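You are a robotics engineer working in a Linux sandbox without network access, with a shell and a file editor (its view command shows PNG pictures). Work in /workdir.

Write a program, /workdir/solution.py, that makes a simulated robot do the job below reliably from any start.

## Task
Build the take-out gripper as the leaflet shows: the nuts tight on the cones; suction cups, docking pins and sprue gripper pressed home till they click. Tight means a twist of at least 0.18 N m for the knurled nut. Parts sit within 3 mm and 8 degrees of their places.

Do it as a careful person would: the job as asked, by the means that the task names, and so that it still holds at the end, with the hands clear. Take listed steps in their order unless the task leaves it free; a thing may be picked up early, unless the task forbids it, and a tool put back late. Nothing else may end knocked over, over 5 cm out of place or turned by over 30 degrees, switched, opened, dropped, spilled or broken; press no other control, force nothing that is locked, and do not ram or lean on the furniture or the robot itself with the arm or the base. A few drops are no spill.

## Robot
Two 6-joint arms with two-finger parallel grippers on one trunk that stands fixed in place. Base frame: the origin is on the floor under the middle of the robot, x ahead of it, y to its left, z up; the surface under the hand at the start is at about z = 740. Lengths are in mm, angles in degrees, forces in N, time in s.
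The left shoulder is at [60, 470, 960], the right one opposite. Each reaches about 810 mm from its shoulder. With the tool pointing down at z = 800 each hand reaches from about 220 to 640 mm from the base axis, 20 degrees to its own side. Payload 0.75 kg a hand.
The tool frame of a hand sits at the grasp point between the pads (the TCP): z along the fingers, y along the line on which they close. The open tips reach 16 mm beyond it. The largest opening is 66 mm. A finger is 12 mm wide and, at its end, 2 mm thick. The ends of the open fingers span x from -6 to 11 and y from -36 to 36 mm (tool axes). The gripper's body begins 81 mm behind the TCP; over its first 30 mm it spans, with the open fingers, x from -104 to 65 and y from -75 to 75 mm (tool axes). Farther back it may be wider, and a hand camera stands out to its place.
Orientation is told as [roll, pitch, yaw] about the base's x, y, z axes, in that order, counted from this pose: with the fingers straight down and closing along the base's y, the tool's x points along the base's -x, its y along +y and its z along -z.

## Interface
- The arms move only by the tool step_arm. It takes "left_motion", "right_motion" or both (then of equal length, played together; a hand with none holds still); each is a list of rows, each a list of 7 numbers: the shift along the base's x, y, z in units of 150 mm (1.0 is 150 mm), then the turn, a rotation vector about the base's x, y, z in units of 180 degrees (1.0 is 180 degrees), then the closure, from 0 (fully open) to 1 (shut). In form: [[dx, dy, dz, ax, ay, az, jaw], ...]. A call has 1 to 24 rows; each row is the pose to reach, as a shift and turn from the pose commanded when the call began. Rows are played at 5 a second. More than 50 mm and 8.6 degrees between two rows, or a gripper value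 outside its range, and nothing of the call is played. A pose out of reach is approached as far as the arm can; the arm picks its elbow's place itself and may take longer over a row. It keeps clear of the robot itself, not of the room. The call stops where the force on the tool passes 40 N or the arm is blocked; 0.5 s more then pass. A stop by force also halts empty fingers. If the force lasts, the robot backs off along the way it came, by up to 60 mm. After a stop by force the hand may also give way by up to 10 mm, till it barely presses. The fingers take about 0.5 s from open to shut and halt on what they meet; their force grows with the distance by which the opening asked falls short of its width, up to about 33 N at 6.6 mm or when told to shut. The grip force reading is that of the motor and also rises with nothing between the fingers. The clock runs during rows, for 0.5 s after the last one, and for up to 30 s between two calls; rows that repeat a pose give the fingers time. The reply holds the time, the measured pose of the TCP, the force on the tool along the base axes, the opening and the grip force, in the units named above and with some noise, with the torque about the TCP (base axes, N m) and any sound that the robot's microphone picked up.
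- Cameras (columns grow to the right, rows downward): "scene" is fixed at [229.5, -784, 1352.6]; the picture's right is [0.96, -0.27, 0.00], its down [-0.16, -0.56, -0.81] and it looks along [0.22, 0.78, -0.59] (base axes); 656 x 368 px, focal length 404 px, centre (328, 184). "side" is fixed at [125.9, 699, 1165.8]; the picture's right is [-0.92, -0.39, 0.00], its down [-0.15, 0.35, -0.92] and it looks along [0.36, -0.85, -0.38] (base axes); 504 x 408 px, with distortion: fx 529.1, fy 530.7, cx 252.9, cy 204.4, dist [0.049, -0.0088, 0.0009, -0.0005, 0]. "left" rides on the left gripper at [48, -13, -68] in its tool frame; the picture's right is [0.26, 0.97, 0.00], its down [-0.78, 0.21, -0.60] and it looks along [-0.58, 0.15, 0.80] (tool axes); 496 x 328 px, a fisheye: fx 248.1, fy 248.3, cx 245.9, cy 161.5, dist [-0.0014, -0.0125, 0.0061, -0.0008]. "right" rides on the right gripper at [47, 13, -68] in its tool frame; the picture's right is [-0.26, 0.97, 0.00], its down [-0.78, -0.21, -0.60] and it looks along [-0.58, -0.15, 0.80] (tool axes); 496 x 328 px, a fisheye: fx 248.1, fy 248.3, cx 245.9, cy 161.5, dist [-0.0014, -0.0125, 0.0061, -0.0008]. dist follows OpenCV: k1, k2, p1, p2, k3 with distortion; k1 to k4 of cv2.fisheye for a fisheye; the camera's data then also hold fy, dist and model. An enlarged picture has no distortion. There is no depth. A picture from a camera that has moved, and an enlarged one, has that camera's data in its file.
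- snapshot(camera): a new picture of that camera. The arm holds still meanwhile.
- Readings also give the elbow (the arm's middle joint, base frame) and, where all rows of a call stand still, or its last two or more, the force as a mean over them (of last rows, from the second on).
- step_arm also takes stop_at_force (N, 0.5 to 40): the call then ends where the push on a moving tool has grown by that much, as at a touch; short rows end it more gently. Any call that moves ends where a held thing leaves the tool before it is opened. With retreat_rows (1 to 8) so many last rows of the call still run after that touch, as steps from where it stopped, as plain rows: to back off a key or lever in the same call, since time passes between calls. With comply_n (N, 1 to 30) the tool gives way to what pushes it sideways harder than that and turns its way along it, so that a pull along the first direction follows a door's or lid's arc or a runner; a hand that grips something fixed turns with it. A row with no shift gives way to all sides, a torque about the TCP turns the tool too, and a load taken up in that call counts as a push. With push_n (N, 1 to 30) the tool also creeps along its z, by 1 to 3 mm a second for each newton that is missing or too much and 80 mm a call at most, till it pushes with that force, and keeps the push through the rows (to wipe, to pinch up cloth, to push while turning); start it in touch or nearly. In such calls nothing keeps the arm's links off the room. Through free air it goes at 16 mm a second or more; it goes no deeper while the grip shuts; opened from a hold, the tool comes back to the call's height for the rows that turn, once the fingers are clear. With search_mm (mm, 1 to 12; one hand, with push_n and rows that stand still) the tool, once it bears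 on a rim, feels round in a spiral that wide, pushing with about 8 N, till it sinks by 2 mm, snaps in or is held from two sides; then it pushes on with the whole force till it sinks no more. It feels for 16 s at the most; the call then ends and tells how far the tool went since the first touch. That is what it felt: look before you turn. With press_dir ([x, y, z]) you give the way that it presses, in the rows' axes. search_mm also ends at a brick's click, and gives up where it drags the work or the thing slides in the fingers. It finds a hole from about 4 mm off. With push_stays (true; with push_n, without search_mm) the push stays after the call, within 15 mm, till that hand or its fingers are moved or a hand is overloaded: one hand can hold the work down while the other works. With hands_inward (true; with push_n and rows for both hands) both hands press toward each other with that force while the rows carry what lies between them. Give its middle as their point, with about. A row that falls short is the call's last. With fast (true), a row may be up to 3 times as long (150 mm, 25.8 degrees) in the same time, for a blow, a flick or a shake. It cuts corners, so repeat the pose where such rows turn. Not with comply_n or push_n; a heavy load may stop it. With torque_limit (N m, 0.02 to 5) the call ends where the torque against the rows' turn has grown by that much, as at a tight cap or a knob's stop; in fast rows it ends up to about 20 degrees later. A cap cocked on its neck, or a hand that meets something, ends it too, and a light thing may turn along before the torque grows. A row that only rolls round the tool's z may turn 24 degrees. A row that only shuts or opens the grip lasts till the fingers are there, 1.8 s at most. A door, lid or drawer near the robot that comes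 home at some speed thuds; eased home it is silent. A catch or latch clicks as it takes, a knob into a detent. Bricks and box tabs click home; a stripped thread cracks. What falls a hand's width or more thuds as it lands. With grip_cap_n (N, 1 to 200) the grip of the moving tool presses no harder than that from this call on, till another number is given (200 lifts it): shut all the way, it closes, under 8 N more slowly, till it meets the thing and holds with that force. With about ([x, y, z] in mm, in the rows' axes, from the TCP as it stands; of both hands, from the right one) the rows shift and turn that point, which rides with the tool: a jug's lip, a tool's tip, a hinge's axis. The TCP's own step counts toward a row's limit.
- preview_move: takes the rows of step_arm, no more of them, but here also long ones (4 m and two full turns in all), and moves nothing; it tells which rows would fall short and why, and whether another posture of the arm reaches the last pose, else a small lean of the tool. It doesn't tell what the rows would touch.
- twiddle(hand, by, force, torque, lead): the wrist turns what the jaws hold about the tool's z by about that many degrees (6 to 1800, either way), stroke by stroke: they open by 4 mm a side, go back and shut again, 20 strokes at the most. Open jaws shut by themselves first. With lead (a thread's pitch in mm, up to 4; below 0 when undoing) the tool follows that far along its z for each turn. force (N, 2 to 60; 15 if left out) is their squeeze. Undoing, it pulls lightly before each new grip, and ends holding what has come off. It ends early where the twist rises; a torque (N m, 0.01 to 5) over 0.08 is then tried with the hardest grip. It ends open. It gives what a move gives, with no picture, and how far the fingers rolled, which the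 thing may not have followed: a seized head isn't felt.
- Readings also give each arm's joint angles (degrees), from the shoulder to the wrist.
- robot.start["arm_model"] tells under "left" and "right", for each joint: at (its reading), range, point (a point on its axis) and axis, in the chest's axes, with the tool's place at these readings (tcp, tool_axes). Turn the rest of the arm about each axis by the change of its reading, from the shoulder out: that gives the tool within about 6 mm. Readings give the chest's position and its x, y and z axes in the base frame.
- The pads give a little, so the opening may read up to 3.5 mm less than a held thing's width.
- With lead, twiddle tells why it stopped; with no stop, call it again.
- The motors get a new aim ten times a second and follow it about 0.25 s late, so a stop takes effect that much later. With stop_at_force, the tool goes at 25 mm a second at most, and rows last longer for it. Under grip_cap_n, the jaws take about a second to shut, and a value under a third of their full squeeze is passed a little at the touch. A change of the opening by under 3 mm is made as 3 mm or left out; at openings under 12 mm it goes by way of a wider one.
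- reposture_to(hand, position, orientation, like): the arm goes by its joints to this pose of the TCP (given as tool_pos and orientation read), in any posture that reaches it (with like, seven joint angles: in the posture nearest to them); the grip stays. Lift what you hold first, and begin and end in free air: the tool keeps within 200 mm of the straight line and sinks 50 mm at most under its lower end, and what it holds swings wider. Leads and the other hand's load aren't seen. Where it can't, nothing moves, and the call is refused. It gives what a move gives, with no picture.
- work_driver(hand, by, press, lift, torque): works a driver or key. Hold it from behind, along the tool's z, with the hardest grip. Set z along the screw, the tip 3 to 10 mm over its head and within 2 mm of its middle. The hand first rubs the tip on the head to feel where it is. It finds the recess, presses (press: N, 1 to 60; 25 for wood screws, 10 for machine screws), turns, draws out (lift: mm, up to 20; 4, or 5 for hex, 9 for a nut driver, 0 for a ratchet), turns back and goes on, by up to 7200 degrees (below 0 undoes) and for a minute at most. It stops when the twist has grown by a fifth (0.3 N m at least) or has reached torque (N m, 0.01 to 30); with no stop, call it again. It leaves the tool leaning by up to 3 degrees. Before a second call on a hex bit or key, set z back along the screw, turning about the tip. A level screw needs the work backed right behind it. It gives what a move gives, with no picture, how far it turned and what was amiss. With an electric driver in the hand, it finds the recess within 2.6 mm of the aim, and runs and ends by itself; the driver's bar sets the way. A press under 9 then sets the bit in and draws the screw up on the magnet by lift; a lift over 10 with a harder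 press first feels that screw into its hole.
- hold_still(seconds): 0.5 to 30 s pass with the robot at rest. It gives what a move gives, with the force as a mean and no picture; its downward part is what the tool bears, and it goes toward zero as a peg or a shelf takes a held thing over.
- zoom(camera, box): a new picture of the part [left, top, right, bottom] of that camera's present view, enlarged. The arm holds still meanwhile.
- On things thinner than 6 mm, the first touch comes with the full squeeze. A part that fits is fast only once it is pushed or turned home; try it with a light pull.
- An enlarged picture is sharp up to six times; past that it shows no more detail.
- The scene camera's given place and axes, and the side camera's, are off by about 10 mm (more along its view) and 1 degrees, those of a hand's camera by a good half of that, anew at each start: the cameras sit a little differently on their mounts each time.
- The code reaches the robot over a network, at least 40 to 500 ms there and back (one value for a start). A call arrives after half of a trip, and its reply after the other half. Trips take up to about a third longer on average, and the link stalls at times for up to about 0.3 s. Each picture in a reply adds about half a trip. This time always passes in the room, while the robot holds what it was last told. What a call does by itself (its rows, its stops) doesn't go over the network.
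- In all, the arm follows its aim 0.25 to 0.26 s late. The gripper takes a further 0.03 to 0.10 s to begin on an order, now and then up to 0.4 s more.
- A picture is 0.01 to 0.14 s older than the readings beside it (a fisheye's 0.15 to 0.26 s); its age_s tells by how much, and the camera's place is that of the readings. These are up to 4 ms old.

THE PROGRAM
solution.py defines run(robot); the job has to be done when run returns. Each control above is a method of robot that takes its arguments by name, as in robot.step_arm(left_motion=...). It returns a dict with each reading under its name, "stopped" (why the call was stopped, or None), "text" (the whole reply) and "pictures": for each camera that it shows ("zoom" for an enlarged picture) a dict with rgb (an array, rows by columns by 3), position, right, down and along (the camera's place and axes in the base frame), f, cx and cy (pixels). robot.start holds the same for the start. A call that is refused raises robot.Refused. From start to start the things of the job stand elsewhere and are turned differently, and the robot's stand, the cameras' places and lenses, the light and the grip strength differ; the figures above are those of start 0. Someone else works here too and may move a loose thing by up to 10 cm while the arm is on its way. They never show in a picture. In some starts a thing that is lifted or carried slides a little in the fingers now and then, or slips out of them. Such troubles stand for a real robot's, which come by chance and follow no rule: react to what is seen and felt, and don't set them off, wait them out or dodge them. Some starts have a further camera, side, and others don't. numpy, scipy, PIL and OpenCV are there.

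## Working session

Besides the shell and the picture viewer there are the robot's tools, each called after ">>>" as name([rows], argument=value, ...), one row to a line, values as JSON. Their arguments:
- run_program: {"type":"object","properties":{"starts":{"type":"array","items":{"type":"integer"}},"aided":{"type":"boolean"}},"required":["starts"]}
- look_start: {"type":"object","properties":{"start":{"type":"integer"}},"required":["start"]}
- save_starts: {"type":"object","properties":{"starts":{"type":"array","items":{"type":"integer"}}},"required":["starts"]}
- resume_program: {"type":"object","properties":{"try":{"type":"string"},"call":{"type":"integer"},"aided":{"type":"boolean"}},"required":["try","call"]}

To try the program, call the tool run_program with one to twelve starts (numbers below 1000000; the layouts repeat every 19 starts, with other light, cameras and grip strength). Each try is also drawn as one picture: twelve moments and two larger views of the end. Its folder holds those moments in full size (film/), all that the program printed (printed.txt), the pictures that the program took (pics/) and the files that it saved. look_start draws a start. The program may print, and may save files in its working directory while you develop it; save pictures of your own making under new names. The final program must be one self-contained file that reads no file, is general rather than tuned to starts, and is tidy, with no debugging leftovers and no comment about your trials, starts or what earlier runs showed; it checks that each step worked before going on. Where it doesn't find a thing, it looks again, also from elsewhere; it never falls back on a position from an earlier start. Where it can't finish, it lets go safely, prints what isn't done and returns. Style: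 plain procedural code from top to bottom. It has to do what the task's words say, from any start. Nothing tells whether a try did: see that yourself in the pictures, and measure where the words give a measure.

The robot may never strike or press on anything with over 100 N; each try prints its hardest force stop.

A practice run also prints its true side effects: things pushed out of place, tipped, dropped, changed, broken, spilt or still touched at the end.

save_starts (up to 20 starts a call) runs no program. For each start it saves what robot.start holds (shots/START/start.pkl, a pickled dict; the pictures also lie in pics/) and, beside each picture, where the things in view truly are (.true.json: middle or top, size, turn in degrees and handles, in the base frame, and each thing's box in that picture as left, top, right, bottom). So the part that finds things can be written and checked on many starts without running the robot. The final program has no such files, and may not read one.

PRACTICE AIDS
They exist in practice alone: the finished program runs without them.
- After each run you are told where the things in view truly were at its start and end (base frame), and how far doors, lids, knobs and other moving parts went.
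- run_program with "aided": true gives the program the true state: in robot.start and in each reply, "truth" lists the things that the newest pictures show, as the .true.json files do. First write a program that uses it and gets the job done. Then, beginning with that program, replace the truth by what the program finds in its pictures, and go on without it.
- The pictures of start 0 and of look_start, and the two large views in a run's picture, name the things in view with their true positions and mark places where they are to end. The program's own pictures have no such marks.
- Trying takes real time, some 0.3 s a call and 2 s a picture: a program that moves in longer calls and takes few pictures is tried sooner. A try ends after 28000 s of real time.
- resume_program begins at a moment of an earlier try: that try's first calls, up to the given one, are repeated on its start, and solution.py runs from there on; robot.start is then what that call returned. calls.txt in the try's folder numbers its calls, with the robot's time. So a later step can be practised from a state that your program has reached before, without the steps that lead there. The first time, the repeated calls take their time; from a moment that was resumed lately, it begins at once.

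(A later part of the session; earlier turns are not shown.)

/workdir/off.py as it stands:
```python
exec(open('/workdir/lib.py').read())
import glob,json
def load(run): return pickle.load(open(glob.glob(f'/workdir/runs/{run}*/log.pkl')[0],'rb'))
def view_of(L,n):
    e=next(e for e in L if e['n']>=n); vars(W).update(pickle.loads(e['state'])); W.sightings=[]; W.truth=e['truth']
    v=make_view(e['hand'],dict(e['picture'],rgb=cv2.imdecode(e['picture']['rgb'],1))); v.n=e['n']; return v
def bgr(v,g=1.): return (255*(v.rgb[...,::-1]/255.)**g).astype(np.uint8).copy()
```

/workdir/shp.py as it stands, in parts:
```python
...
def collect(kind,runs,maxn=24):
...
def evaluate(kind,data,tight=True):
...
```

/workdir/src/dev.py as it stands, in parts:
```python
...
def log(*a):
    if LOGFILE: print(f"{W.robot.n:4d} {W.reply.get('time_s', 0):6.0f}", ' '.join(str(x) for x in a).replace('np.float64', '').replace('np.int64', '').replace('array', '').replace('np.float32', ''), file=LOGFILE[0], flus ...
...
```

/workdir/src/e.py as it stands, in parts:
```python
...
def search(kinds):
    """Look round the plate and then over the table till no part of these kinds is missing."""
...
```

```bash
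cd /workdir; awk '/tighten/{f=1} f' runs/012_start0/log.txt | cut -c1-190 | head -60; awk '/tighten/{f=1} f' runs/012_start1/log.txt | cut -c1-170 | tail -32
```

```text
 268    497 tighten right [ -0. 180. 300.]
 272    509    plate 149 154 [ 0.4  0.1 -0.2] [ 0.   0.1 -0. ]
 278    518    down err [1.1 1.1 2.1] F [ 7.7  6.9 -1.3] Tz -0.02 gap 40.0
 280    524    stroke err [ 1.1 -0.   1.8] F [6.2 5.4 0.6] Tz 0.12 gap 24.9
 285    532    in place nut (([0.2, 0.2, 8. ]), (0.85), (56), (0.76)) ('TRUE', [497.0, -104.0, 827.0], 29.0, 0)
 287    538    stroke err [ 1.1 -0.3 -1.8] F [ 3.8  3.2 -5.4] Tz 0.07 gap 24.9
 292    546    in place nut (([0.5, 0.4, 6.9]), (0.85), (56), (0.77)) ('TRUE', [497.0, -104.0, 825.0], 93.0, 0)
 294    553    stroke err [ 0.  -2.  -1.7] F [4.6 3.5 2.3] Tz 0.09 gap 25.8
 297    558    in place nut (([0.1, 0.1, 6. ]), (0.8), (53), (0.74)) ('TRUE', [497.0, -103.0, 824.0], 154.0, 0)
 299    565    stroke err [ 0.8 -0.7 -0.4] F [7.4 6.9 0.8] Tz 0.09 gap 25.5
 302    570    in place nut (([ 1.4, -0.2,  5.4]), (0.85), (56), (0.72)) ('TRUE', [497.0, -104.0, 823.0], -146.0, 0)
 304    577    stroke err [ 0.5 -1.  -1. ] F [ 8.3  6.1 -0.4] Tz 0.1 gap 24.6
 307    582    in place nut (([ 1.3, -0.3,  4. ]), (0.89), (59), (0.71)) ('TRUE', [497.0, -103.0, 822.0], -84.0, 0)
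 309    588    stroke err [ 0.8 -0.9  0.5] F [ 2.4  1.6 -0.2] Tz 0.12 gap 25.8
 312    594    in place nut (([ 0.3, -0.3,  2. ]), (0.88), (58), (0.71)) ('TRUE', [497.0, -104.0, 820.0], -24.0, 0)
 314    600    stroke err [ 0.3 -1.8  1.2] F [3.8 2.7 0.7] Tz 0.09 gap 25.8
 317    606    in place nut (([0.1, 0.2, 0.2]), (0.88), (58), (0.71)) ('TRUE', [497.0, -103.0, 819.0], 36.0, 0)
 319    608    !! [] stopped in row 12 (right hand): the held thing left the tool; the commanded pose is now the measured one
 319    612 TROUBLE the right hand was stopped: stopped in row 12 (right hand): the held thing left the tool; the commanded pose is now the measured one
 320    614 tighten right [ -0. 180. 300.]
 323    623    plate 172 174 [ 0.2 -0.   0.1] [-0.   0.1 -0. ]
 328    630    down err [0.5 0.3 0.6] F [-7.1 -5.6  0.5] Tz -0.04 gap 40.0
 330    632    !! [] stopped in row 9 (right hand): the force on the tool passed its limit at 40 N (the readings are from after the stop); the commanded pose is now the measured one
 330    635 TROUBLE the right hand was stopped: stopped in row 9 (right hand): the force on the tool passed its limit at 40 N (the readings are from after the stop); the commanded pose is no
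 331    637 tighten right [ -0. 180. 300.]
 333    642    plate 172 176 [ 0.3 -0.2 -0.3] [ 0.1  0.1 -0. ]
 340    653    down err [-0.2 -0.2 -1.8] F [ 6.9  7.3 -1.3] Tz 0.06 gap 40.0
 342    655    !! [] stopped in row 11 (right hand): the held thing left the tool; the commanded pose is now the measured one
 342    658 TROUBLE the right hand was stopped: stopped in row 11 (right hand): the held thing left the tool; the commanded pose is now the measured one
 343    660 tighten right [ -0. 180. 300.]
 346    668    plate 149 153 [0.2 0.1 0. ] [-0.   0.1 -0. ]
 352    678    down err [-0.   0.8  0. ] F [-7.  -5.8 -0.2] Tz 0.06 gap 40.0
 354    679    !! [] stopped in row 9 (right hand): the held thing left the tool; the commanded pose is now the measured one
 354    682 TROUBLE the right hand was stopped: stopped in row 9 (right hand): the held thing left the tool; the commanded pose is now the measured one
 355    685 tighten right [ -0. 180. 300.]
 357    691    plate 159 167 [-0.   0.4  0.2] [-0.  0. -0.]
 364    701    down err [0.3 0.8 0.9] F [-6.2 -5.2  0.4] Tz -0.02 gap 40.0
 366    703    !! [] stopped in row 9 (right hand): the held thing left the tool; the commanded pose is now the measured one
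 366    706 TROUBLE the right hand was stopped: stopped in row 9 (right hand): the held thing left the tool; the commanded pose is now the measured one
 367    708 tighten right [ -0. 180. 300.]
 369    714    plate 170 174 [ 0.2 -0.4 -0.1] [ 0.1  0.1 -0. ]
 376    725    down err [ 0.  -0.  -0.4] F [-4.8 -4.6  0.6] Tz -0.05 gap 40.0
 378    727    !! [] stopped in row 14 (right hand): the held thing left the tool; the commanded pose is now the measured one
 378    730 TROUBLE the right hand was stopped: stopped in row 14 (right hand): the held thing left the tool; the commanded pose is now the measured one
 379    733 tighten right [ -0. 180. 300.]
 382    742    plate 175 177 [ 0.2  0.  -0.1] [ 0.   0.1 -0. ]
 389    752    down err [-0.5 -0.2 -2.5] F [0.9 0.9 1.4] Tz 0.03 gap 40.0
 391    754    !! [] stopped in row 8 (right hand): the force on the tool passed its limit at 40 N (the readings are from after the stop); the commanded pose is now the measured one
 391    756 TROUBLE the right hand was stopped: stopped in row 8 (right hand): the force on the tool passed its limit at 40 N (the readings are from after the stop); the commanded pose is no
 282    432    in place nut (([-0. , -0.1,  1.2]), (0.94), (62), (0.71)) ('TRUE', [363.0, 96.0, 819.0], -97.0, 0)
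 284    434    !! [] stopped in row 14 (left hand): the held thing left the tool; the commanded pose is now the measured one
 284    437 TROUBLE the left hand was stopped: stopped in row 14 (left hand): the held thing left the tool; the commanded pose is now the measured one
 285    440 tighten left [ -0.  90. 300.]
 288    448    plate 155 171 [0.1 0.2 0.2] [-0.1  0.1  0. ]
 292    453    down err [-0.6  0.1  0.3] F [ 0.6 -0.4  1.4] Tz 0.04 gap 40.0
 294    454    !! [] stopped in row 15 (left hand): the held thing left the tool; the commanded pose is now the measured one
 294    459 TROUBLE the left hand was stopped: stopped in row 15 (left hand): the held thing left the tool; the commanded pose is now the measured one
 295    461 tighten left [ -0.  90. 300.]
 298    470    plate 157 169 [0.  0.1 0.1] [-0.1  0.   0. ]
 303    476    down err [0.  0.2 1.6] F [ 0.3  1.1 -0.8] Tz -0.02 gap 40.0
 305    478    !! [] stopped in row 8 (left hand): the force on the tool passed its limit at 48 N (the readings are from after the stop); the commanded pose is now the me
 305    480 TROUBLE the left hand was stopped: stopped in row 8 (left hand): the force on the tool passed its limit at 48 N (the readings are from after the stop); the co
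 306    482 tighten left [ -0.  90. 300.]
 308    486    plate 146 152 [ 0.1  0.2 -0.1] [-0.   0.1 -0. ]
 315    494    down err [ 2.  -3.5  3.9] F [-0.7  0.5 -2.1] Tz -0.01 gap 40.0
 315    494 TROUBLE the left fingers met something on their way down
 316    496 tighten left [ -0.  90. 300.]
 318    497    plate 145 153 [-0.3 -0.1  0.1] [-0.  -0.1  0. ]
 325    505    down err [-0.4  1.  -1.2] F [ 2.3 -4.3 -2.5] Tz -0.06 gap 40.0
 327    506    !! [] stopped in row 8 (left hand): the force on the tool passed its limit at 50 N (the readings are from after the stop); the commanded pose is now the me
 327    508 TROUBLE the left hand was stopped: stopped in row 8 (left hand): the force on the tool passed its limit at 50 N (the readings are from after the stop); the co
 328    510 tighten left [ -0.  90. 300.]
 330    515    plate 149 158 [0.1 0.1 0. ] [-0.  0. -0.]
 336    522    down err [-2.4  2.6 -1. ] F [ 0.3 -1.1  1.5] Tz -0.07 gap 40.0
 338    523    !! [] stopped in row 8 (left hand): the force on the tool passed its limit at 48 N (the readings are from after the stop); the commanded pose is now the me
 338    526 TROUBLE the left hand was stopped: stopped in row 8 (left hand): the force on the tool passed its limit at 48 N (the readings are from after the stop); the co
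 339    528 tighten left [ -0.  90. 300.]
 341    532    plate 146 154 [-0.1  0.   0.2] [-0.   0.1 -0. ]
 347    539    down err [-0.5  0.  -0.6] F [ 2.2 -3.7 -1.4] Tz 0.07 gap 40.0
 349    540    !! [] stopped in row 11 (left hand): the held thing left the tool; the commanded pose is now the measured one
 349    543 TROUBLE the left hand was stopped: stopped in row 11 (left hand): the held thing left the tool; the commanded pose is now the measured one
```

```bash
cd /workdir && cat src/x2.py | head -40; cut -c1-200 runs/007_start10/printed.txt | tail -32; grep -n twiddle runs/006_start10/texts.txt | cut -c1-420 | tail -4
```

```text
def run(robot):
    robot = Spy(robot)
    try:
        restore(robot, BLOB); h = 'right'; T = HOLES[0]; C = on_plate(T); arm = W.arm[h]; hd = bearing(h, C)
        for a in W.arm.values(): a.push = 0.
        for dz in (-2, -7): x_down(h, T, dz, hd)
        p, R = put_pose(h, C - 13 * UP, hd)
        ok = x_push(h, p, R, (3, 6, 9, 12, 15))
        x_inhand(h, False); print(truth_near('pin', C))
        drive(h, [joints_for(h, true_pose(h)[0], R)] * 2, free=False)
        x_release(h, 60); look(h); print(truth_near('pin', C))
        x_top(h, C + 75 * UP, hd, 0, (6, 10, 14, 18, 22, 26, 30)); look(h); print(truth_near('pin', C)); checkpoint('pin')
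        travel(h, np.array([330., -100, 960]), attitude(rad(60), 0))
        o = forward(h, arm.command); W.tag = 'probe'
        for hdg, tilt in ((0, 0), (90, 0), (90, 30), (150, 35)):
            for y in (-450, -250, 0):
                out = []
                for z in (760, 800, 850, 900, 950):
                    R = attitude(rad(hdg), rad(tilt)); rv = turn_vector(R @ o[1].T) / np.pi
                    rows = [[*((np.array([x, y, z]) - o[0]) / 150), *rv, 0.] for x in (300, 80)]
                    r = robot.preview_move(right_motion=[[float(x) for x in row] for row in rows])
                    if z == 760 and y == 0 and hdg == 0: print(r['text'])
    finally: print_exc(file=sys.stdout); checkpoint('probed')
    try:
        h = 'left'; use(h); T = HOLES[1]; C = on_plate(T); arm = W.arm[h]
        x_pick(h, near('sprue', (207, 20)), swing=45, tilt=0)
        hd = x_over(h, T, 3); x_inhand(h, False); checkpoint('sprue_over')
        for dz in (-2, -7): x_down(h, T, dz, hd)
        p, R = put_pose(h, C - 12 * UP, hd)
        ok = x_push(h, p, R, (3, 6, 9, 12, 15, 18))
        x_inhand(h, False); print(truth_near('sprue', C))
        drive(h, [joints_for(h, true_pose(h)[0], R)] * 2, free=False)
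        x_release(h, 60); look_at(h, C + 50 * UP, 40); print(truth_near('sprue', C))
    except Exception: print_exc(file=sys.stdout)
    finally: dump()
[-41.01  44.96  26.08] 119.42423525619687
 104 open           [318.63  29.12 832.42] err None F [ 0.6  -1.27  2.44] T [0.1, 0.0, 0.05] gap 36.0 0.1 
   nut at [-0.37  0.7  26.24] 0.47 ([313.0, 33.0, 824.0], 162.0, 0)
 107 back           [319.51  29.13 834.57] err [ 1.27  0.2  -0.04] F [ 3.2 -6.4 -1.6] T [0.02, 0.03, -0.03] gap 36.0 0.1 
 108 shut           [318.61  29.1  835.04] err None F [ 2.72 -4.31 -0.3 ] T [0.0, 0.18, -0.07] gap 24.8 32.9 
 110 turned         [318.37  28.34 834.68] err None F [ 3.9 -6.1  0.7] T [-0.36, -0.09, 0.11] gap 24.8 32.4 
[-41.51  44.97  26.34] 118.95869707330644
 111 open           [315.65  29.05 834.55] err None F [ 2.99 -5.34 -2.18] T [-0.07, 0.01, 0.03] gap 36.0 0.1 
   nut at [ 0.32  0.59 25.56] 0.61 ([313.0, 33.0, 823.0], -72.0, 0)
 114 back           [317.68  29.44 834.66] err [-0.57  0.51  0.72] F [ 0.3 -2.4 -2.2] T [-0.05, -0.01, -0.03] gap 36.0 0.1 
 115 shut           [318.55  29.21 834.86] err None F [ 3.93 -5.51 -0.22] T [0.16, 0.12, -0.04] gap 25.5 32.8 
 117 turned         [317.98  28.32 833.83] err None F [ 3.8 -4.1  0. ] T [-0.04, 0.03, 0.13] gap 25.9 32.9 
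[-41.71  45.15  25.51] 118.4853899895343
 118 open           [311.62  24.59 833.81] err None F [ 2.74 -4.68 -1.  ] T [0.07, -0.01, 0.04] gap 36.0 0.1 
   nut at [-0.18  0.64 24.11] 0.48 ([313.0, 33.0, 822.0], 63.0, 0)
 121 back           [319.2   28.5  831.99] err [ 0.96 -0.43 -0.49] F [ 3.5 -4.5 -1.2] T [-0.01, -0.02, -0.07] gap 36.0 0.0 
 122 shut           [318.3   28.46 832.06] err None F [ 2.27 -2.92 -0.33] T [-0.1, -0.05, -0.01] gap 25.5 32.8 
 124 turned         [319.65  28.47 831.17] err None F [ 2.3 -1.9  6.9] T [-0.16, 0.1, 0.11] gap 25.2 33.0 
[-40.23  45.23  22.84] 118.83425513594484
 125 open           [318.03  29.98 828.24] err None F [ 0.43 -0.85  1.94] T [-0.01, -0.08, -0.01] gap 36.0 0.0 
   nut at [ 0.35  0.9  23.95] 0.55 ([313.0, 33.0, 821.0], -175.0, 0)
 128 back           [317.54  29.13 832.43] err [-0.7   0.2   0.11] F [ 3.2 -4.9 -1. ] T [0.02, 0.05, -0.05] gap 36.0 0.1 
 129 shut           [318.44  29.29 832.28] err None F [ 3.39 -4.99 -0.69] T [0.08, -0.17, -0.02] gap 24.8 32.8 
 131 turned         [317.97  28.28 831.2 ] err None F [ 3.2 -2.2  7.6] T [-0.19, -0.08, 0.13] gap 24.8 33.3 
[-41.9   45.11  22.88] 118.88437812956894
 132 open           [310.25  26.4  828.86] err None F [ 0.98 -1.04  2.31] T [0.05, -0.01, 0.05] gap 36.0 0.0 
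   nut at [ 0.45  0.85 23.13] 0.52 ([313.0, 33.0, 820.0], -36.0, 0)
 135 back           [318.4   28.8  831.36] err [ 0.16 -0.13 -0.14] F [ 3.7 -5.2 -1.6] T [0.03, 0.06, -0.01] gap 36.0 0.0 
 136 shut           [318.56  28.87 831.37] err None F [ 3.59 -5.77 -0.46] T [0.01, 0.13, -0.04] gap 25.5 33.1 
 138 turned         [320.18  28.94 831.63] err None F [ 2.3 -1.5  3.4] T [-0.16, 0.08, -0.15] gap 24.8 33.7 stopped in row 8 (left hand): the torque grew by the amount asked; the commanded pose is now
[-39.84  45.68  23.29] 105.81785398084128
checkpoint tight after call 138
72:72 twiddle t=265.4 twiddle {'hand': 'left', 'by': 720, 'force': 15, 'torque': 0.25, 'lead': 1.5} stopped=None | fingers rolled: 187.0 / strokes: 4
73:73 twiddled t=None zoom {'camera': 'side', 'box': [232.84786351194052, 157.60740158012433, 279.448345157946, 204.20788322612978]} stopped=None | 8.80 times; it has an f, cx and cy of its own
74:74 twiddle t=296.1 twiddle {'hand': 'left', 'by': 720, 'force': 15, 'torque': 0.25, 'lead': 1.5} stopped=the force on the tool changed by as much as was asked; the commanded pose is now the measured one | stopped: the force on the tool changed by as much as was asked; the commanded pose is now the measured one / fingers rolled: 0.0 / strokes: 0
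75:75 twiddled t=None zoom {'camera': 'side', 'box': [232.84786351194052, 157.60740158012433, 279.448345157946, 204.20788322612978]} stopped=None | 8.80 times; it has an f, cx and cy of its own
```

```bash
cd /workdir && cut -c1-170 runs/008_start10/printed.txt | head -42; grep -h "!!\|^.*tighten" runs/012_start{5,7,9,16}/log.txt | cut -c1-120 | head -50
```

```text
0 -105.7 [-0.23, 0.03, -0.14] 24.8 None
1 -105.7 [-0.09, -0.15, 0.17] 24.8 None
2 -106.5 [-0.07, -0.16, 0.37] 24.8 None
3 -106.8 [-0.25, -0.06, 0.36] 24.8 None
4 -108.1 [-0.27, -0.17, 0.42] 24.8 None
5 -108.9 [-0.2, 0.0, 0.4] 24.8 None
6 -110.3 [0.01, -0.04, 0.33] 24.8 None
8 -112.2 [-0.02, 0.01, 0.33] 24.8 None
10 -113.7 [0.04, -0.07, 0.35] 25.2 None
12 -115.3 [-0.25, 0.08, 0.34] 25.2 None
16 -120.0 [0.07, 0.1, 0.25] 24.8 None
20 -122.8 [0.04, 0.02, 0.59] 24.8 None
28 -131.4 [0.13, 0.06, 0.32] 23.8 None
36 -138.8 [0.26, -0.09, 0.51] 23.4 None
   inhand [ 0.66 -0.46 18.39] -> [ 0.04  0.25 18.14] axis [0.05 0.32] -> [0.1  0.18] share 0.08 [1.18 0.06 0.91] [0.75 2.99 1.  ]
([313.0, 34.0, 819.0], 121.0, 0)
 154 open           [322.53  31.01 827.48] err [-2.99  4.55 -3.49] F [ 3.04 -5.11 -1.49] T [-0.08, -0.04, 0.03] gap 38.5 0.1 
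 155 up             [319.31  34.29 876.94] err None F [ 0.29 -0.53 -2.32] T [-0.09, 0.01, 0.03] gap 38.5 0.0 
checkpoint nut after call 155
[ 0.21  0.07 -1.11  0.01 -0.01  0.01]
 159 hover          [ 347.05 -263.19  787.61] err [-4.95 -2.19 -6.39] F [-2.59 -1.38  0.7 ] T [-0.03, 0.02, -0.03] gap 42.0 0.0 
   fit (array([ 4.43, -4.19,  0.71]), np.float64(0.65))
   clear [20.71]
 161 over           [ 356.32 -265.62  786.32] err [-0.11 -0.43 -0.39] F [-3.4 -0.8  1.2] T [-0.02, 0.04, -0.06] gap 42.0 0.1 
 162 down           [ 356.39 -266.33  769.89] err [-0.04 -1.14 -0.83] F [ 2.1 -0.6  1.6] T [-0.02, 0.03, 0.01] gap 42.0 0.1 
 163 settled        [ 357.32 -264.54  766.18] err [ 0.88  0.66 -0.53] F [-1.8 -2.7  2.4] T [0.0, -0.03, 0.08] gap 42.0 0.0 
 164 shut           [ 358.29 -262.6   765.78] err [ 1.86  2.6  -0.93] F [-0.79 -0.41  0.86] T [-0.06, 0.02, -0.02] gap 21.3 33.2 
 165 lifted         [ 358.19 -263.09  811.81] err None F [-0.04 -0.54 -3.07] T [0.04, -0.02, -0.05] gap 21.3 32.6 
   inhand [ 3.22  0.   25.04] -> [ 1.43 -0.31 23.23] axis [-0.47  0.19] -> [ 0.12 -0.52] share 0.31 [0.13 0.06 0.22] [0.36 0.46 1.  ]
   plate True 143 [-0.25  0.52 -0.09]
 169 above          [321.53  29.2  876.32] err [ 3.22 -0.37 -0.16] F [-0.7 -0.7  1.3] T [-0.01, -0.01, -0.06] gap 21.3 32.5 
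 170 close          [321.22  28.39 871.11] err [ 2.91 -1.18 -1.37] F [0.4 2.1 1.5] T [-0.05, 0.02, 0.05] gap 21.3 32.9 
 173 aimed          [318.59  29.43 868.74] err [ 0.28 -0.14 -3.74] F [1.  1.1 5.6] T [-0.14, 0.06, 0.02] gap 21.3 32.4 
        [ 0.05 -0.03 55.5 ] [-0.02 -1.15 -0.85  0.34  0.    0.07  0.25  0.6   0.36  0.28  0.13  0.29]
   inhand [ 1.43 -0.31 23.23] -> [ 1.63 -0.12 23.06] axis [ 0.12 -0.52] -> [-0.13 -1.09] share 0.35 [0.13 0.04 0.21] [0.27 0.45 1.  ]
checkpoint cup_over after call 174
 175 down 54.25     [318.41  29.39 868.56] err [ 0.1  -0.17  1.07] F [ 0.1 -0.1  4.1] T [-0.12, 0.11, 0.06] gap 21.3 33.0 
        [ 0.03 -0.19 55.32] []
 176 down 50.25     [318.68  29.6  867.99] err [0.38 0.03 4.5 ] F [-0.1 -1.9  7.8] T [-0.06, 0.0, 0.03] gap 21.3 32.6 
        [ 0.36  0.12 54.75] []
 177 down 46.25     [318.68  29.51 867.41] err [ 0.38 -0.06  7.93] F [ 0.2 -0.4 11.6] T [-0.25, 0.12, 0.03] gap 21.3 33.7 
        [ 0.4   0.02 54.17] []
 289    503 tighten right [-20. 120. 150.]
 380    778 tighten left [ -0.  90. 300.]
 427    885    !! [] stopped in row 13 (left hand): the held thing left the tool; the commanded pose is now the measured
 428    891 tighten left [ -0.  90. 300.]
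 440    912    !! [] stopped in row 6 (left hand): the held thing left the tool; the commanded pose is now the measured 
 441    917 tighten left [ -0.  90. 300.]
 452    934    !! [] stopped in row 7 (left hand): the force on the tool passed its limit at 40 N (the readings are from
 453    936    !! [] stopped in row 3 (left hand): the held thing left the tool; the commanded pose is now the measured 
 454    940 tighten left [ -0.  90. 300.]
 464    955    !! [] stopped in row 6 (left hand): the held thing left the tool; the commanded pose is now the measured 
 465    960 tighten left [ -0.  90. 300.]
 475    978 tighten left [ -0.  90. 300.]
 484    989    !! [] stopped in row 6 (left hand): the held thing left the tool; the commanded pose is now the measured 
 289    458 tighten left [-20.  10. 110.]
 425    777 tighten left [ -0. 100. 300.]
 473    868    !! [] stopped in row 15 (left hand): the held thing left the tool; the commanded pose is now the measured
 474    874 tighten left [ -0. 100. 300.]
 485    891    !! [] stopped in row 6 (left hand): the held thing left the tool; the commanded pose is now the measured 
 486    895 tighten left [ -0. 100. 300.]
 497    909    !! [] stopped in row 12 (left hand): the held thing left the tool; the commanded pose is now the measured
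 498    915 tighten left [ -0. 100. 300.]
 510    933    !! [] stopped in row 8 (left hand): the held thing left the tool; the commanded pose is now the measured 
 511    937 tighten left [ -0. 100. 300.]
 521    951    !! [] stopped in row 8 (left hand): the force on the tool passed its limit at 50 N (the readings are from
 522    956 tighten left [ -0. 100. 300.]
 532    970 tighten left [ -0. 100. 300.]
 543    982    !! [] stopped in row 8 (left hand): the force on the tool passed its limit at 51 N (the readings are from
 281    424 tighten right [-33.  80.  70.]
 457    736 tighten right [-20. 110. 130.]
 561    975 tighten right [ -0. 180. 300.]
 610   1060    !! [] stopped in row 12 (right hand): the held thing left the tool; the commanded pose is now the measure
 611   1066 tighten right [ -0. 180. 300.]
 621   1080    !! [] stopped in row 8 (right hand): the held thing left the tool; the commanded pose is now the measured
 622   1085 tighten right [ -0. 180. 300.]
 632   1100 tighten right [ -0. 180. 300.]
 641   1108    !! [] stopped in row 5 (right hand): the held thing left the tool; the commanded pose is now the measured
 642   1112 tighten right [ -0. 180. 300.]
 653   1125    !! [] stopped in row 7 (right hand): the held thing left the tool; the commanded pose is now the measured
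 654   1130 tighten right [ -0. 180. 300.]
 662   1140    !! [] stopped in row 9 (right hand): the force on the tool passed its limit at 49 N (the readings are fro
 663   1144 tighten right [ -0. 180. 300.]
 672   1156    !! [] stopped in row 13 (right hand): the held thing left the tool; the commanded pose is now the measure
 257    374 tighten right [-33.  80.  70.]
 413    678    !! ['right hand out of reach, approached as far as the arm can: row 1 (row 1: the arm is stretched; short
 433    717 tighten right [-20. 110. 120.]
 548    979 tighten left [ -0.  90. 300.]
 597   1070    !! [] stopped in row 13 (left hand): the held thing left the tool; the commanded pose is now the measured
 598   1076 tighten left [ -0.  90. 300.]
 609   1092    !! [] stopped in row 10 (left hand): the force on the tool passed its limit at 40 N (the readings are fro
 610   1096 tighten left [ -0.  90. 300.]
```

```bash
cd /workdir && for s in 5 7 9 16; do echo == $s; awk '/tighten/{n++} n>=1 && n<=2' runs/012_start$s/log.txt | grep -v "plate\|down err" | awk '/tighten/{printf "\n%s\n",$0} /stroke/{for(i=1;i<=NF;i++) if($i=="Tz") printf "%s ",$(i+1)} /in place/{match($0,/TRUE.*/); t=substr($0,RSTART); split(t,a,/[ ,\]]+/); match($0,/\(\(\[[^]]*\]/); z=substr($0,RSTART,RLENGTH); n=split(z,b,/[ ,\]]+/); printf "|%s %d %d| ",b[n-1],a[4],a[5]} /!!/{printf "!! "}' | cut -c1-1100; echo; done
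```

```text
== 5

 289    503 tighten right [-20. 120. 150.]
0.08 0.12 |7.8 827 153| 0.09 0.14 |6.5 826 -142| 0.07 0.16 |5.4 824 -78| 0.05 0.12 |4.1 823 -20| 0.06 0.11 |2.7 822 40| 0.07 0.08 |2.3 821 106| 0.1 0.13 |0.9 819 166| 0.23 0.08 |0.1 819 23| 0.34 0.32 |-0.3 819 22| 
 380    778 tighten left [ -0.  90. 300.]
0.05 |7.8 827 -64| 0.09 |7.8 826 1| 0.09 |6.3 824 62| 0.08 |5.3 823 119| 0.1 |3.8 822 -177| 0.08 |1.9 821 -115| 0.08 |0.1 819 -56| !! 

== 7

 289    458 tighten left [-20.  10. 110.]
0.1 0.08 0.07 |8.4 827 -59| 0.14 0.13 0.12 |6.8 825 -30| 0.09 0.1 0.11 |5.6 824 6| 0.08 0.1 0.1 |4.5 823 43| 0.08 0.08 0.05 |3.5 821 78| 0.08 0.09 0.1 |2.1 820 115| 0.08 0.18 0.26 |0.5 819 -117| 0.26 0.3 0.3 |0.9 819 -119| 0.3 0.33 0.32 |0.4 819 -120| 
 425    777 tighten left [ -0. 100. 300.]
0.04 |7.9 827 -160| 0.1 |6.6 826 -92| 0.08 |5.2 824 -30| 0.06 |4.3 823 30| 0.07 |3.8 822 90| 0.1 |2.2 821 152| 0.07 |0.8 819 -147| !! 

== 9

 281    424 tighten right [-33.  80.  70.]
0.09 0.04 0.11 0.06 |7.4 827 -26| 0.09 0.09 0.05 0.14 |6.4 826 46| 0.09 0.11 0.06 0.13 |5.4 824 119| 0.06 0.1 0.08 0.06 |3.6 823 -169| 0.09 0.08 0.12 0.05 |2.6 822 -96| 0.08 0.1 0.05 0.13 |2.2 821 -25| 0.1 0.09 0.09 0.1 |0.9 820 48| 0.04 0.08 0.53 0.48 |-0.2 819 -129| 0.62 0.56 0.44 0.33 |-0.3 819 -155| 
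 457    736 tighten right [-20. 110. 130.]
0.11 0.1 |7.8 827 33| 0.09 0.13 |6.8 826 131| 0.09 0.11 |5.4 825 -128| 0.11 0.1 |4.4 824 -28| 0.12 0.08 |3.5 822 67| 0.07 0.05 |2.6 821 169| 0.12 0.1 |1.6 820 -92| 0.13 0.12 |0.6 819 12| 0.39 0.41 |-0.3 819 -79| 0.43 0.46 |0.3 819 -81| 

== 16

 257    374 tighten right [-33.  80.  70.]
0.11 0.06 0.05 0.1 |8. 827 126| 0.08 0.07 0.11 0.08 |6.9 826 -168| 0.11 0.02 0.07 0.08 |5.7 824 -98| 0.05 0.08 0.08 0.1 |4.4 823 -26| 0.09 0.07 0.05 0.02 |3.5 822 46| 0.1 0.06 0.09 0.08 |2.4 821 118| 0.07 0.07 0.06 0.06 |0.9 820 -167| 0.08 0.28 0.16 0.18 |0.3 819 36| 0.13 !! 0.42 0.48 0.44 |-0. 819 35| 
 433    717 tighten right [-20. 110. 120.]
0.08 0.1 |8.5 827 163| 0.08 0.06 |7.4 826 -81| 0.08 0.04 |6.4 825 38| 0.06 0.12 |6. 824 162| 0.07 0.1 |4.3 823 -81| 0.04 0.04 |3.9 822 41| 0.09 0.06 |3.6 821 162| 0.08 0.04 |1.9 820 -82| 0.09 0.14 |0.9 819 39| 0.37 0.39 |0. 819 8| 0.1 0.07 |0.4 819 6| 
```

```bash
cd /workdir && cat > t8.py <<'E'
import re,glob,sys
import numpy as np
for d in sorted(glob.glob(f'runs/{sys.argv[1]}*')):
    nuts={}; tz=[]
    for l in open(d+'/log.txt'):
        m=re.search(r'stroke.*Tz (\S+)',l)
        if m: tz.append(float(m.group(1)))
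        if 'in place nut' in l:
            m=re.search(r"TRUE', \[(\S+), (\S+), (\S+)\], (\S+),",l); x,y,z,a=map(float,m.groups())
            k=next((k for k in nuts if abs(k[0]-x)+abs(k[1]-y)<9),(x,y)); nuts.setdefault(k,[]).append((z,a,max(tz,default=0))); tz=[]
    for k,v in nuts.items():
        if len(v)<3: continue
        tot=np.cumsum([((a[1]-b[1]+20)%360)-20 for a,b in zip(v,v[1:])])
        print(d[-7:],[(int(t-2160),b[2]) for t,b in zip(tot,v[1:])][-4:])
E
python3 t8.py 012
```

```text
_start0 [(-964, 0.09), (-666, 0.1), (-366, 0.12), (-66, 0.09)]
_start1 [(-960, 0.04), (-663, 0.04), (-363, 0.06), (-62, 0.03)]
start10 [(-964, 0.05), (-664, 0.05), (-368, 0.05), (-70, 0.08)]
start11 [(-965, 0.06), (-665, 0.13), (-364, 0.1), (-72, 0.05)]
start13 [(-667, 0.1), (-370, 0.06), (-70, 0.1), (16, 0.33)]
start16 [(-963, 0.05), (-666, 0.07), (-367, 0.06), (-67, 0.06)]
start16 [(-237, 0.08), (2, 0.14), (33, 0.39), (35, 0.1)]
start16 [(-423, 0.1), (-138, 0.07), (19, 0.28), (20, 0.48)]
start17 [(-968, 0.08), (-669, 0.11), (-368, 0.06), (-69, 0.05)]
_start2 [(-958, 0.04), (-661, 0.04), (-361, 0.07), (-61, 0.07)]
_start5 [(-961, 0.08), (-665, 0.1), (-367, 0.08), (-66, 0.08)]
_start5 [(-368, 0.08), (-68, 0.13), (75, 0.23), (76, 0.34)]
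_start6 [(-965, 0.06), (-673, 0.04), (-375, 0.08), (-75, 0.08)]
_start7 [(-969, 0.06), (-669, 0.07), (-371, 0.1), (-72, 0.07)]
_start7 [(-195, 0.1), (37, 0.26), (39, 0.3), (40, 0.33)]
_start9 [(-328, 0.12), (-72, 0.13), (19, 0.41), (21, 0.46)]
_start9 [(-445, 0.13), (-158, 0.1), (19, 0.53), (45, 0.62)]
_start9 [(-963, 0.05), (-667, 0.11), (-368, 0.09), (-68, 0.08)]
```

```bash
cd /workdir && cat > summ.py <<'E'
import re,glob,sys
import numpy as np
np.set_printoptions(precision=1,suppress=True)
for d in sorted(glob.glob(f'runs/{sys.argv[1]}*'),key=lambda d:int(d.split('start')[1])):
    T=open(d+'/log.txt').read().split('\n')
    cps=[l.split()[3][:3]+':'+l.split()[1] for l in T if 'CHECKPOINT' in l]
    print(d[5:],' '.join(cps),'| plans',sum(' plan ' in l for l in T),'aimed',sum('aimed' in l for l in T),'search',sum(' search ' in l for l in T),'slides',sum('over bore' in l for l in T),'set',sum('set down' in l for l in T),'noplate',sum('no plate' in l for l in T))
    skip=sys.argv[2] if len(sys.argv)>2 else 'zzzz'
    for l in T:
        if re.search('TROUBLE|LOST|TRAVEL|!!|Error',l) and not re.search(skip,l): print('    ',re.sub(r'\s+',' ',l)[:150])
E
python3 summ.py 012 'left the tool|passed its limit'
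```

```text
012_start0 sur:89 con:320 nut:497 | plans 9 aimed 8 search 0 slides 1 set 0 noplate 0
012_start1 sur:69 con:223 nut:347 | plans 8 aimed 8 search 0 slides 0 set 0 noplate 0
      315 494 TROUBLE the left fingers met something on their way down
012_start2 sur:69 con:213 nut:338 | plans 8 aimed 8 search 0 slides 0 set 0 noplate 0
012_start5 sur:91 con:280 nut:503 | plans 8 aimed 10 search 0 slides 0 set 0 noplate 0
      474 975 TROUBLE the left fingers met something on their way down
012_start6 sur:81 con:266 nut:434 | plans 8 aimed 8 search 0 slides 0 set 0 noplate 0
      126 216 TRAVEL spare -3.179022521197936 [23.7 13.5]
      138 236 TRAVEL spare -6.252591623492204 [ 6.4 27.2]
      347 615 TROUBLE the right fingers met something on their way down
012_start7 sur:93 con:314 nut:458 | plans 10 aimed 9 search 1 slides 1 set 0 noplate 0
      111 188 TROUBLE a cone was not where it had been seen
      531 968 TROUBLE the left fingers met something on their way down
012_start9 sur:74 con:244 nut:424 | plans 9 aimed 8 search 0 slides 1 set 0 noplate 0
      631 1098 TROUBLE the right fingers met something on their way down
012_start10 sur:110 con:299 nut:572 | plans 9 aimed 9 search 1 slides 1 set 0 noplate 0
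      342 726 TROUBLE the right fingers met something on their way down
      352 742 TROUBLE the right fingers met something on their way down
012_start11 sur:74 con:256 nut:466 | plans 10 aimed 10 search 0 slides 1 set 1 noplate 0
012_start13 sur:75 con:232 nut:375 | plans 8 aimed 8 search 0 slides 0 set 0 noplate 0
012_start16 sur:74 con:240 nut:374 | plans 8 aimed 8 search 0 slides 0 set 0 noplate 0
      413 678 !! ['right hand out of reach, approached as far as the arm can: row 1 (row 1: the arm is stretched; short by 0.0 mm and 4.0 degrees)'] None
012_start17 sur:80 con:258 nut:484 | plans 10 aimed 8 search 0 slides 1 set 1 noplate 0
```

```bash
cd /workdir && grep -h -A4 "over bore" runs/012_*/log.txt | grep -v "shot\|^--" | cut -c1-110 | head -28; for s in 5 10 11; do awk '/aimed/{a[NR]=1} {L[NR]=$0} END{for(i=1;i<=NR;i++) if(L[i]~/shot/ && L[i-1]~/entering|lowered/) {for(j=i-5;j<=i+4;j++) print L[j]; print "--"}}' runs/012_start$s/log.txt | cut -c1-150; done | head -48
```

```text
 128    268    over bore err [0.5 0.  5.9] F [-5.4 -3.9  1.4] Tz 0.07 gap 0.0
 129    270    in bore err [0.7 0.6 0.7] F [-8.  -4.7  2.6] Tz -0.01 gap 0.0
 131    272    pressing err [0.5 0.3 0.3] F [5.5 4.3 1.7] Tz 0.04 gap 0.0
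 132    276    slid err [-2.   4.   0.4] F [-6.9 -2.   4.8] Tz -0.06 gap 0.0
 238    505    over bore err [-0.3  0.1  6.4] F [-2.8  5.6  1. ] Tz 0.03 gap 0.0
 239    507    in bore err [-1.1 -0.6  1.2] F [0.3 1.2 2.6] Tz 0.01 gap 0.0
 241    510    pressing err [-1.2 -0.6  1.2] F [-0.6 -1.2  6.7] Tz -0.11 gap 0.0
 242    513    slid err [-7.6 -2.  -0.3] F [-4.3  3.7  5.3] Tz 0.07 gap 0.0
 276    409    over bore err [-0.5  0.1  6.7] F [-9.2  5.4  3.1] Tz -0.02 gap 0.0
 277    410    in bore err [0.9 1.5 0.2] F [-4.3  3.   1.4] Tz 0.01 gap 0.0
 279    411    pressing err [1.2 1.  0.2] F [0.8 0.2 3.1] Tz -0.03 gap 0.0
 280    415    slid err [-6.4 -7.2 -0. ] F [ 7.1 -5.6  2.1] Tz 0.04 gap 0.0
 241    397    over bore err [-0.4  0.5  0.2] F [-2.9  0.6  0.4] Tz -0.02 gap 0.0
 242    398    in bore err [-0.6  1.   0.6] F [-7.9  5.4  1.7] Tz 0.03 gap 0.0
 244    399    pressing err [-0.4  1.2  0.3] F [0.  0.1 3.9] Tz -0.02 gap 0.0
 245    402    slid err [-4.7 -2.4  0.4] F [ 4.7 -5.8  0.7] Tz -0.01 gap 0.0
 149    256    over bore err [-0.2 -0.1  5. ] F [-7.4  3.6  1.7] Tz -0.03 gap 0.0
 150    258    in bore err [ 1.  -0.3  3.6] F [-0.7  1.4  2.4] Tz -0.04 gap 0.0
 152    259    pressing err [0.2 0.7 0. ] F [-4.1  0.9  5.7] Tz 0.02 gap 0.0
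 153    264    slid err [-1.4 -0.3 -0.9] F [ 8.4 -1.4 -2. ] Tz 0.02 gap 0.0
 247    384    over bore err [-0.6  0.2  6.8] F [1.  0.3 1.1] Tz -0.05 gap 0.0
 248    385    in bore err [0.9 1.3 4.5] F [-5.4 -2.8  1.2] Tz 0.02 gap 0.0
 250    387    pressing err [-0.6 -0.1  0.1] F [-3.2 -1.1  3.3] Tz 0.07 gap 0.0
 251    390    slid err [-3.4  6.7  1.1] F [-8.1 -1.3  4.4] Tz -0.03 gap 0.0
 220    400    plate 127 133 [0.3 0.  0.1] [ 0.1  0.2 -0. ]
 220    400    inhand nut [ 5.1  0.2 17.9] (([ 0.1, -0.1, -0.2]), ([-0. ,  0.2,  0. ]), (0.86), (57))
 227    411    aimed [-0.  -0.1  0.1] [-0.6  1.7 36.2]
 228    413    entering 50.7 err [1.9 0.2 2.3] F [0.9 0.6 1.9] Tz -0.01 gap 24.9
 232    419    lowered 40.9 err [ 1.7 -1.2  9.7] F [-5.2  5.5  8.9] Tz -0.01 gap 24.9
 233    419    shot side
 236    423    plate 125 133 [ 0.2  0.1 -0. ] [0.1 0.1 0. ]
 236    423    inhand nut [ 5.2  0.1 17.7] (([ 0.2,  0.1, -0.2]), ([ 0.2,  2.4, -0.1]), (0.92), (59))
 241    431    aimed [-0.  -0.1  0.1] [-0.3 -0.3 37.7]
 242    433    entering 49.0 err [-0.5  0.7  0.6] F [ 1.4 -1.8  1.9] Tz 0.03 gap 24.9
--
 261    461    plate 133 136 [0.1 0.3 0.3] [-0.1 -0.  -0. ]
 261    461    inhand nut [ 8.3  0.2 17.3] (([ 0.3,  0. , -0.3]), ([ 0.1,  0.5, -0.1]), (0.88), (52))
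 264    467    aimed [-0.1 -0.1 -0.3] [-0.2 -0.3 37. ]
 265    468    entering 50.4 err [ 1.5 -0.8  2.4] F [ 1.6 -0.3  1.6] Tz 0.03 gap 24.9
 269    475    lowered 35.9 err [ 1.  -0.4  5.2] F [-1.2  3.9  0.5] Tz 0.0 gap 24.9
 270    475    shot side
 273    480    plate 121 130 [-0.   0.4  0.1] [-0.1 -0.  -0. ]
 273    480    inhand nut [ 8.6  0.2 17.1] (([ 0.2, -0. , -0.4]), ([ 0. ,  0.5, -0. ]), (0.88), (52))
 280    490    aimed [ 0.  -0.2 -0.2] [ 1.7  0.5 36.7]
 281    492    entering 48.4 err [-0.2 -0.8  0.3] F [ 0.  -0.6  2.5] Tz 0.01 gap 24.9
--
 132    259    inhand cone [ 5.5  0.  18.8] (([-0.3, -0.4, -1.4]), ([ 0.3,  0. , -0.1]), (0.91), (101))
 134    264    plate 96 106 [1.3 0.8 0. ] [-0.1  0.4 -0. ]
 134    264    inhand cone [ 5.2 -0.4 17.4] (([ 0.4,  0.2, -0.2]), ([-0.1,  0.3,  0. ]), (0.79), (93))
 141    275    aimed [-0.4 -0.4  0.1] [-0.6 -0.4 63.2]
 142    277    entering 53.8 err [1.5 0.2 5.4] F [-3.2  4.1  0. ] Tz -0.03 gap 34.6
 143    277    shot side
 146    281    plate 114 125 [0.8 0.3 0.1] [-0.1  0.3 -0.1]
 146    281    inhand cone [ 5.6 -0.2 17.1] (([ 0. ,  0. , -0.1]), ([-0. ,  0.1,  0. ]), (0.85), (99))
 148    286    aimed [-0.2 -0.   0.1] [-0.2 -0.3 62.8]
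 149    288    entering 47.4 err [-0.2  0.9 -0.9] F [-0.9  1.9  0.4] Tz 0.0 gap 34.6
--
 242    351    inhand nut [ 3.4 -0.  18.2] (([-0.4,  0.4,  0.2]), ([-0.1,  0.6,  0. ]), (0.92), (61))
 244    354    plate 94 103 [-0.1 -0.6 -0.4] [ 0.1 -0.1  0.1]
 244    354    inhand nut [ 3.1  0.4 18.4] (([ 0. , -0. ,  0.1]), ([-0., -0.,  0.]), (0.85), (56))
 251    362    aimed [0.  0.2 0.2] [ 0.1  0.3 44. ]
 252    364    entering 55.5 err [2.6 2.7 7. ] F [-2.2 -2.3  9.9] Tz 0.03 gap 24.8
 253    364    shot side
 256    366    plate 97 108 [-0.4 -0.3 -0.6] [ 0.1 -0.2  0. ]
 256    366    inhand nut [ 3.1  0.4 18.5] (([ 0.6, -0. , -0.4]), ([ 0.2,  3.5, -0.1]), (0.88), (58))
 260    371    aimed [0.1 0.1 0.3] [-0.  -0.1 41.2]
 261    373    entering 47.3 err [-0.1 -0.1 -1.2] F [1.  0.5 1. ] Tz 0.02 gap 24.8
--
 298    435    plate 118 137 [ 0.1  0.  -0. ] [-0.1 -0.  -0. ]
 298    435    inhand nut [11.  -0.1 16.1] (([ 0.1, -0. , -0.4]), ([ 0.1,  0. , -0.1]), (0.91), (53))
 305    443    aimed [-0.  0. -0.] [-0.5  0.2 37.4]
 306    445    entering 51.1 err [ 0.9 -1.5  2.8] F [-1.7  1.4  3.8] Tz -0.03 gap 25.5
```

```bash
cd /workdir && cat > t9.py <<'E'
exec(open('shp.py').read().split("if __name__")[0])
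for kind in sys.argv[2:]:
    data=collect(kind,sorted(glob.glob(f'runs/{sys.argv[1]}*')),60)
    c,m,s=evaluate(kind,data); print(kind,len(data),round(c,1),np.round(m,2).tolist(),s)
E
python3 t9.py 012 cone nut; grep -h "in place cone" runs/012*/log.txt | sed 's/.*(((\?\[//; s/.*((\[//' | awk -F'[],]' '{printf "%s ",$3}' | cut -c1-400;echo; grep -h "lowered" runs/012*/log.txt | awk '{printf "%s ",$4}'
```

```text
cone 49 24.9 [-0.26, -0.01, -0.21, 0.24, -0.12, -0.72, 8.49, 2.54] [0.8 0.5 1.  0.9 0.2 0.4 0.5 0.4]
nut 49 24.6 [-0.26, 0.03, 0.04, 0.06, -0.0, 0.35, 8.79, 2.78] [0.7 0.5 1.  1.  0.1 0.7 0.5 0.6]
 1.3   1.1  0.7   0.6   1.3  0.6   3.    0.6   1.    0.7   0.2   0.9   0.6  0.9   1.2  1.3  1.7  1.    0.7  1.1  1.1   1.3   1.2   1.6   1.1  1.3   0.7   1.9   0.8  0.3  0.6  1.5  0.7   1.2   1.2   0.1  1.3   1.    1.    0.8   0.9   1.   0.6   1.5  1.    0.5   1.7   1.4 

0.9 0.9 0.9 1.4 31.0 30.4 31.1 30.0 1.1 0.6 0.6 0.4 31.0 31.2 30.6 30.9 1.1 2.1 0.6 0.7 31.4 31.4 31.2 30.4 1.3 0.5 0.3 0.8 31.0 30.3 31.3 39.7 31.3 0.7 0.9 0.3 0.4 30.6 31.1 31.5 31.8 0.5 0.9 1.0 0.0 31.9 30.6 30.8 31.5 1.0 0.5 0.5 0.9 30.5 30.9 30.8 30.9 0.9 0.8 0.7 1.0 31.3 31.1 31.4 31.9 1.3 1.3 1.1 -0.4 30.2 32.5 40.9 31.7 35.9 30.7 1.0 1.0 1.2 2.1 31.2 31.1 31.6 31.6 0.9 1.2 -0.0 0.6 31.6 31.5 31.5 31.3 0.5 0.5 1.0 1.3 31.0 30.8 31.1 30.8 
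```

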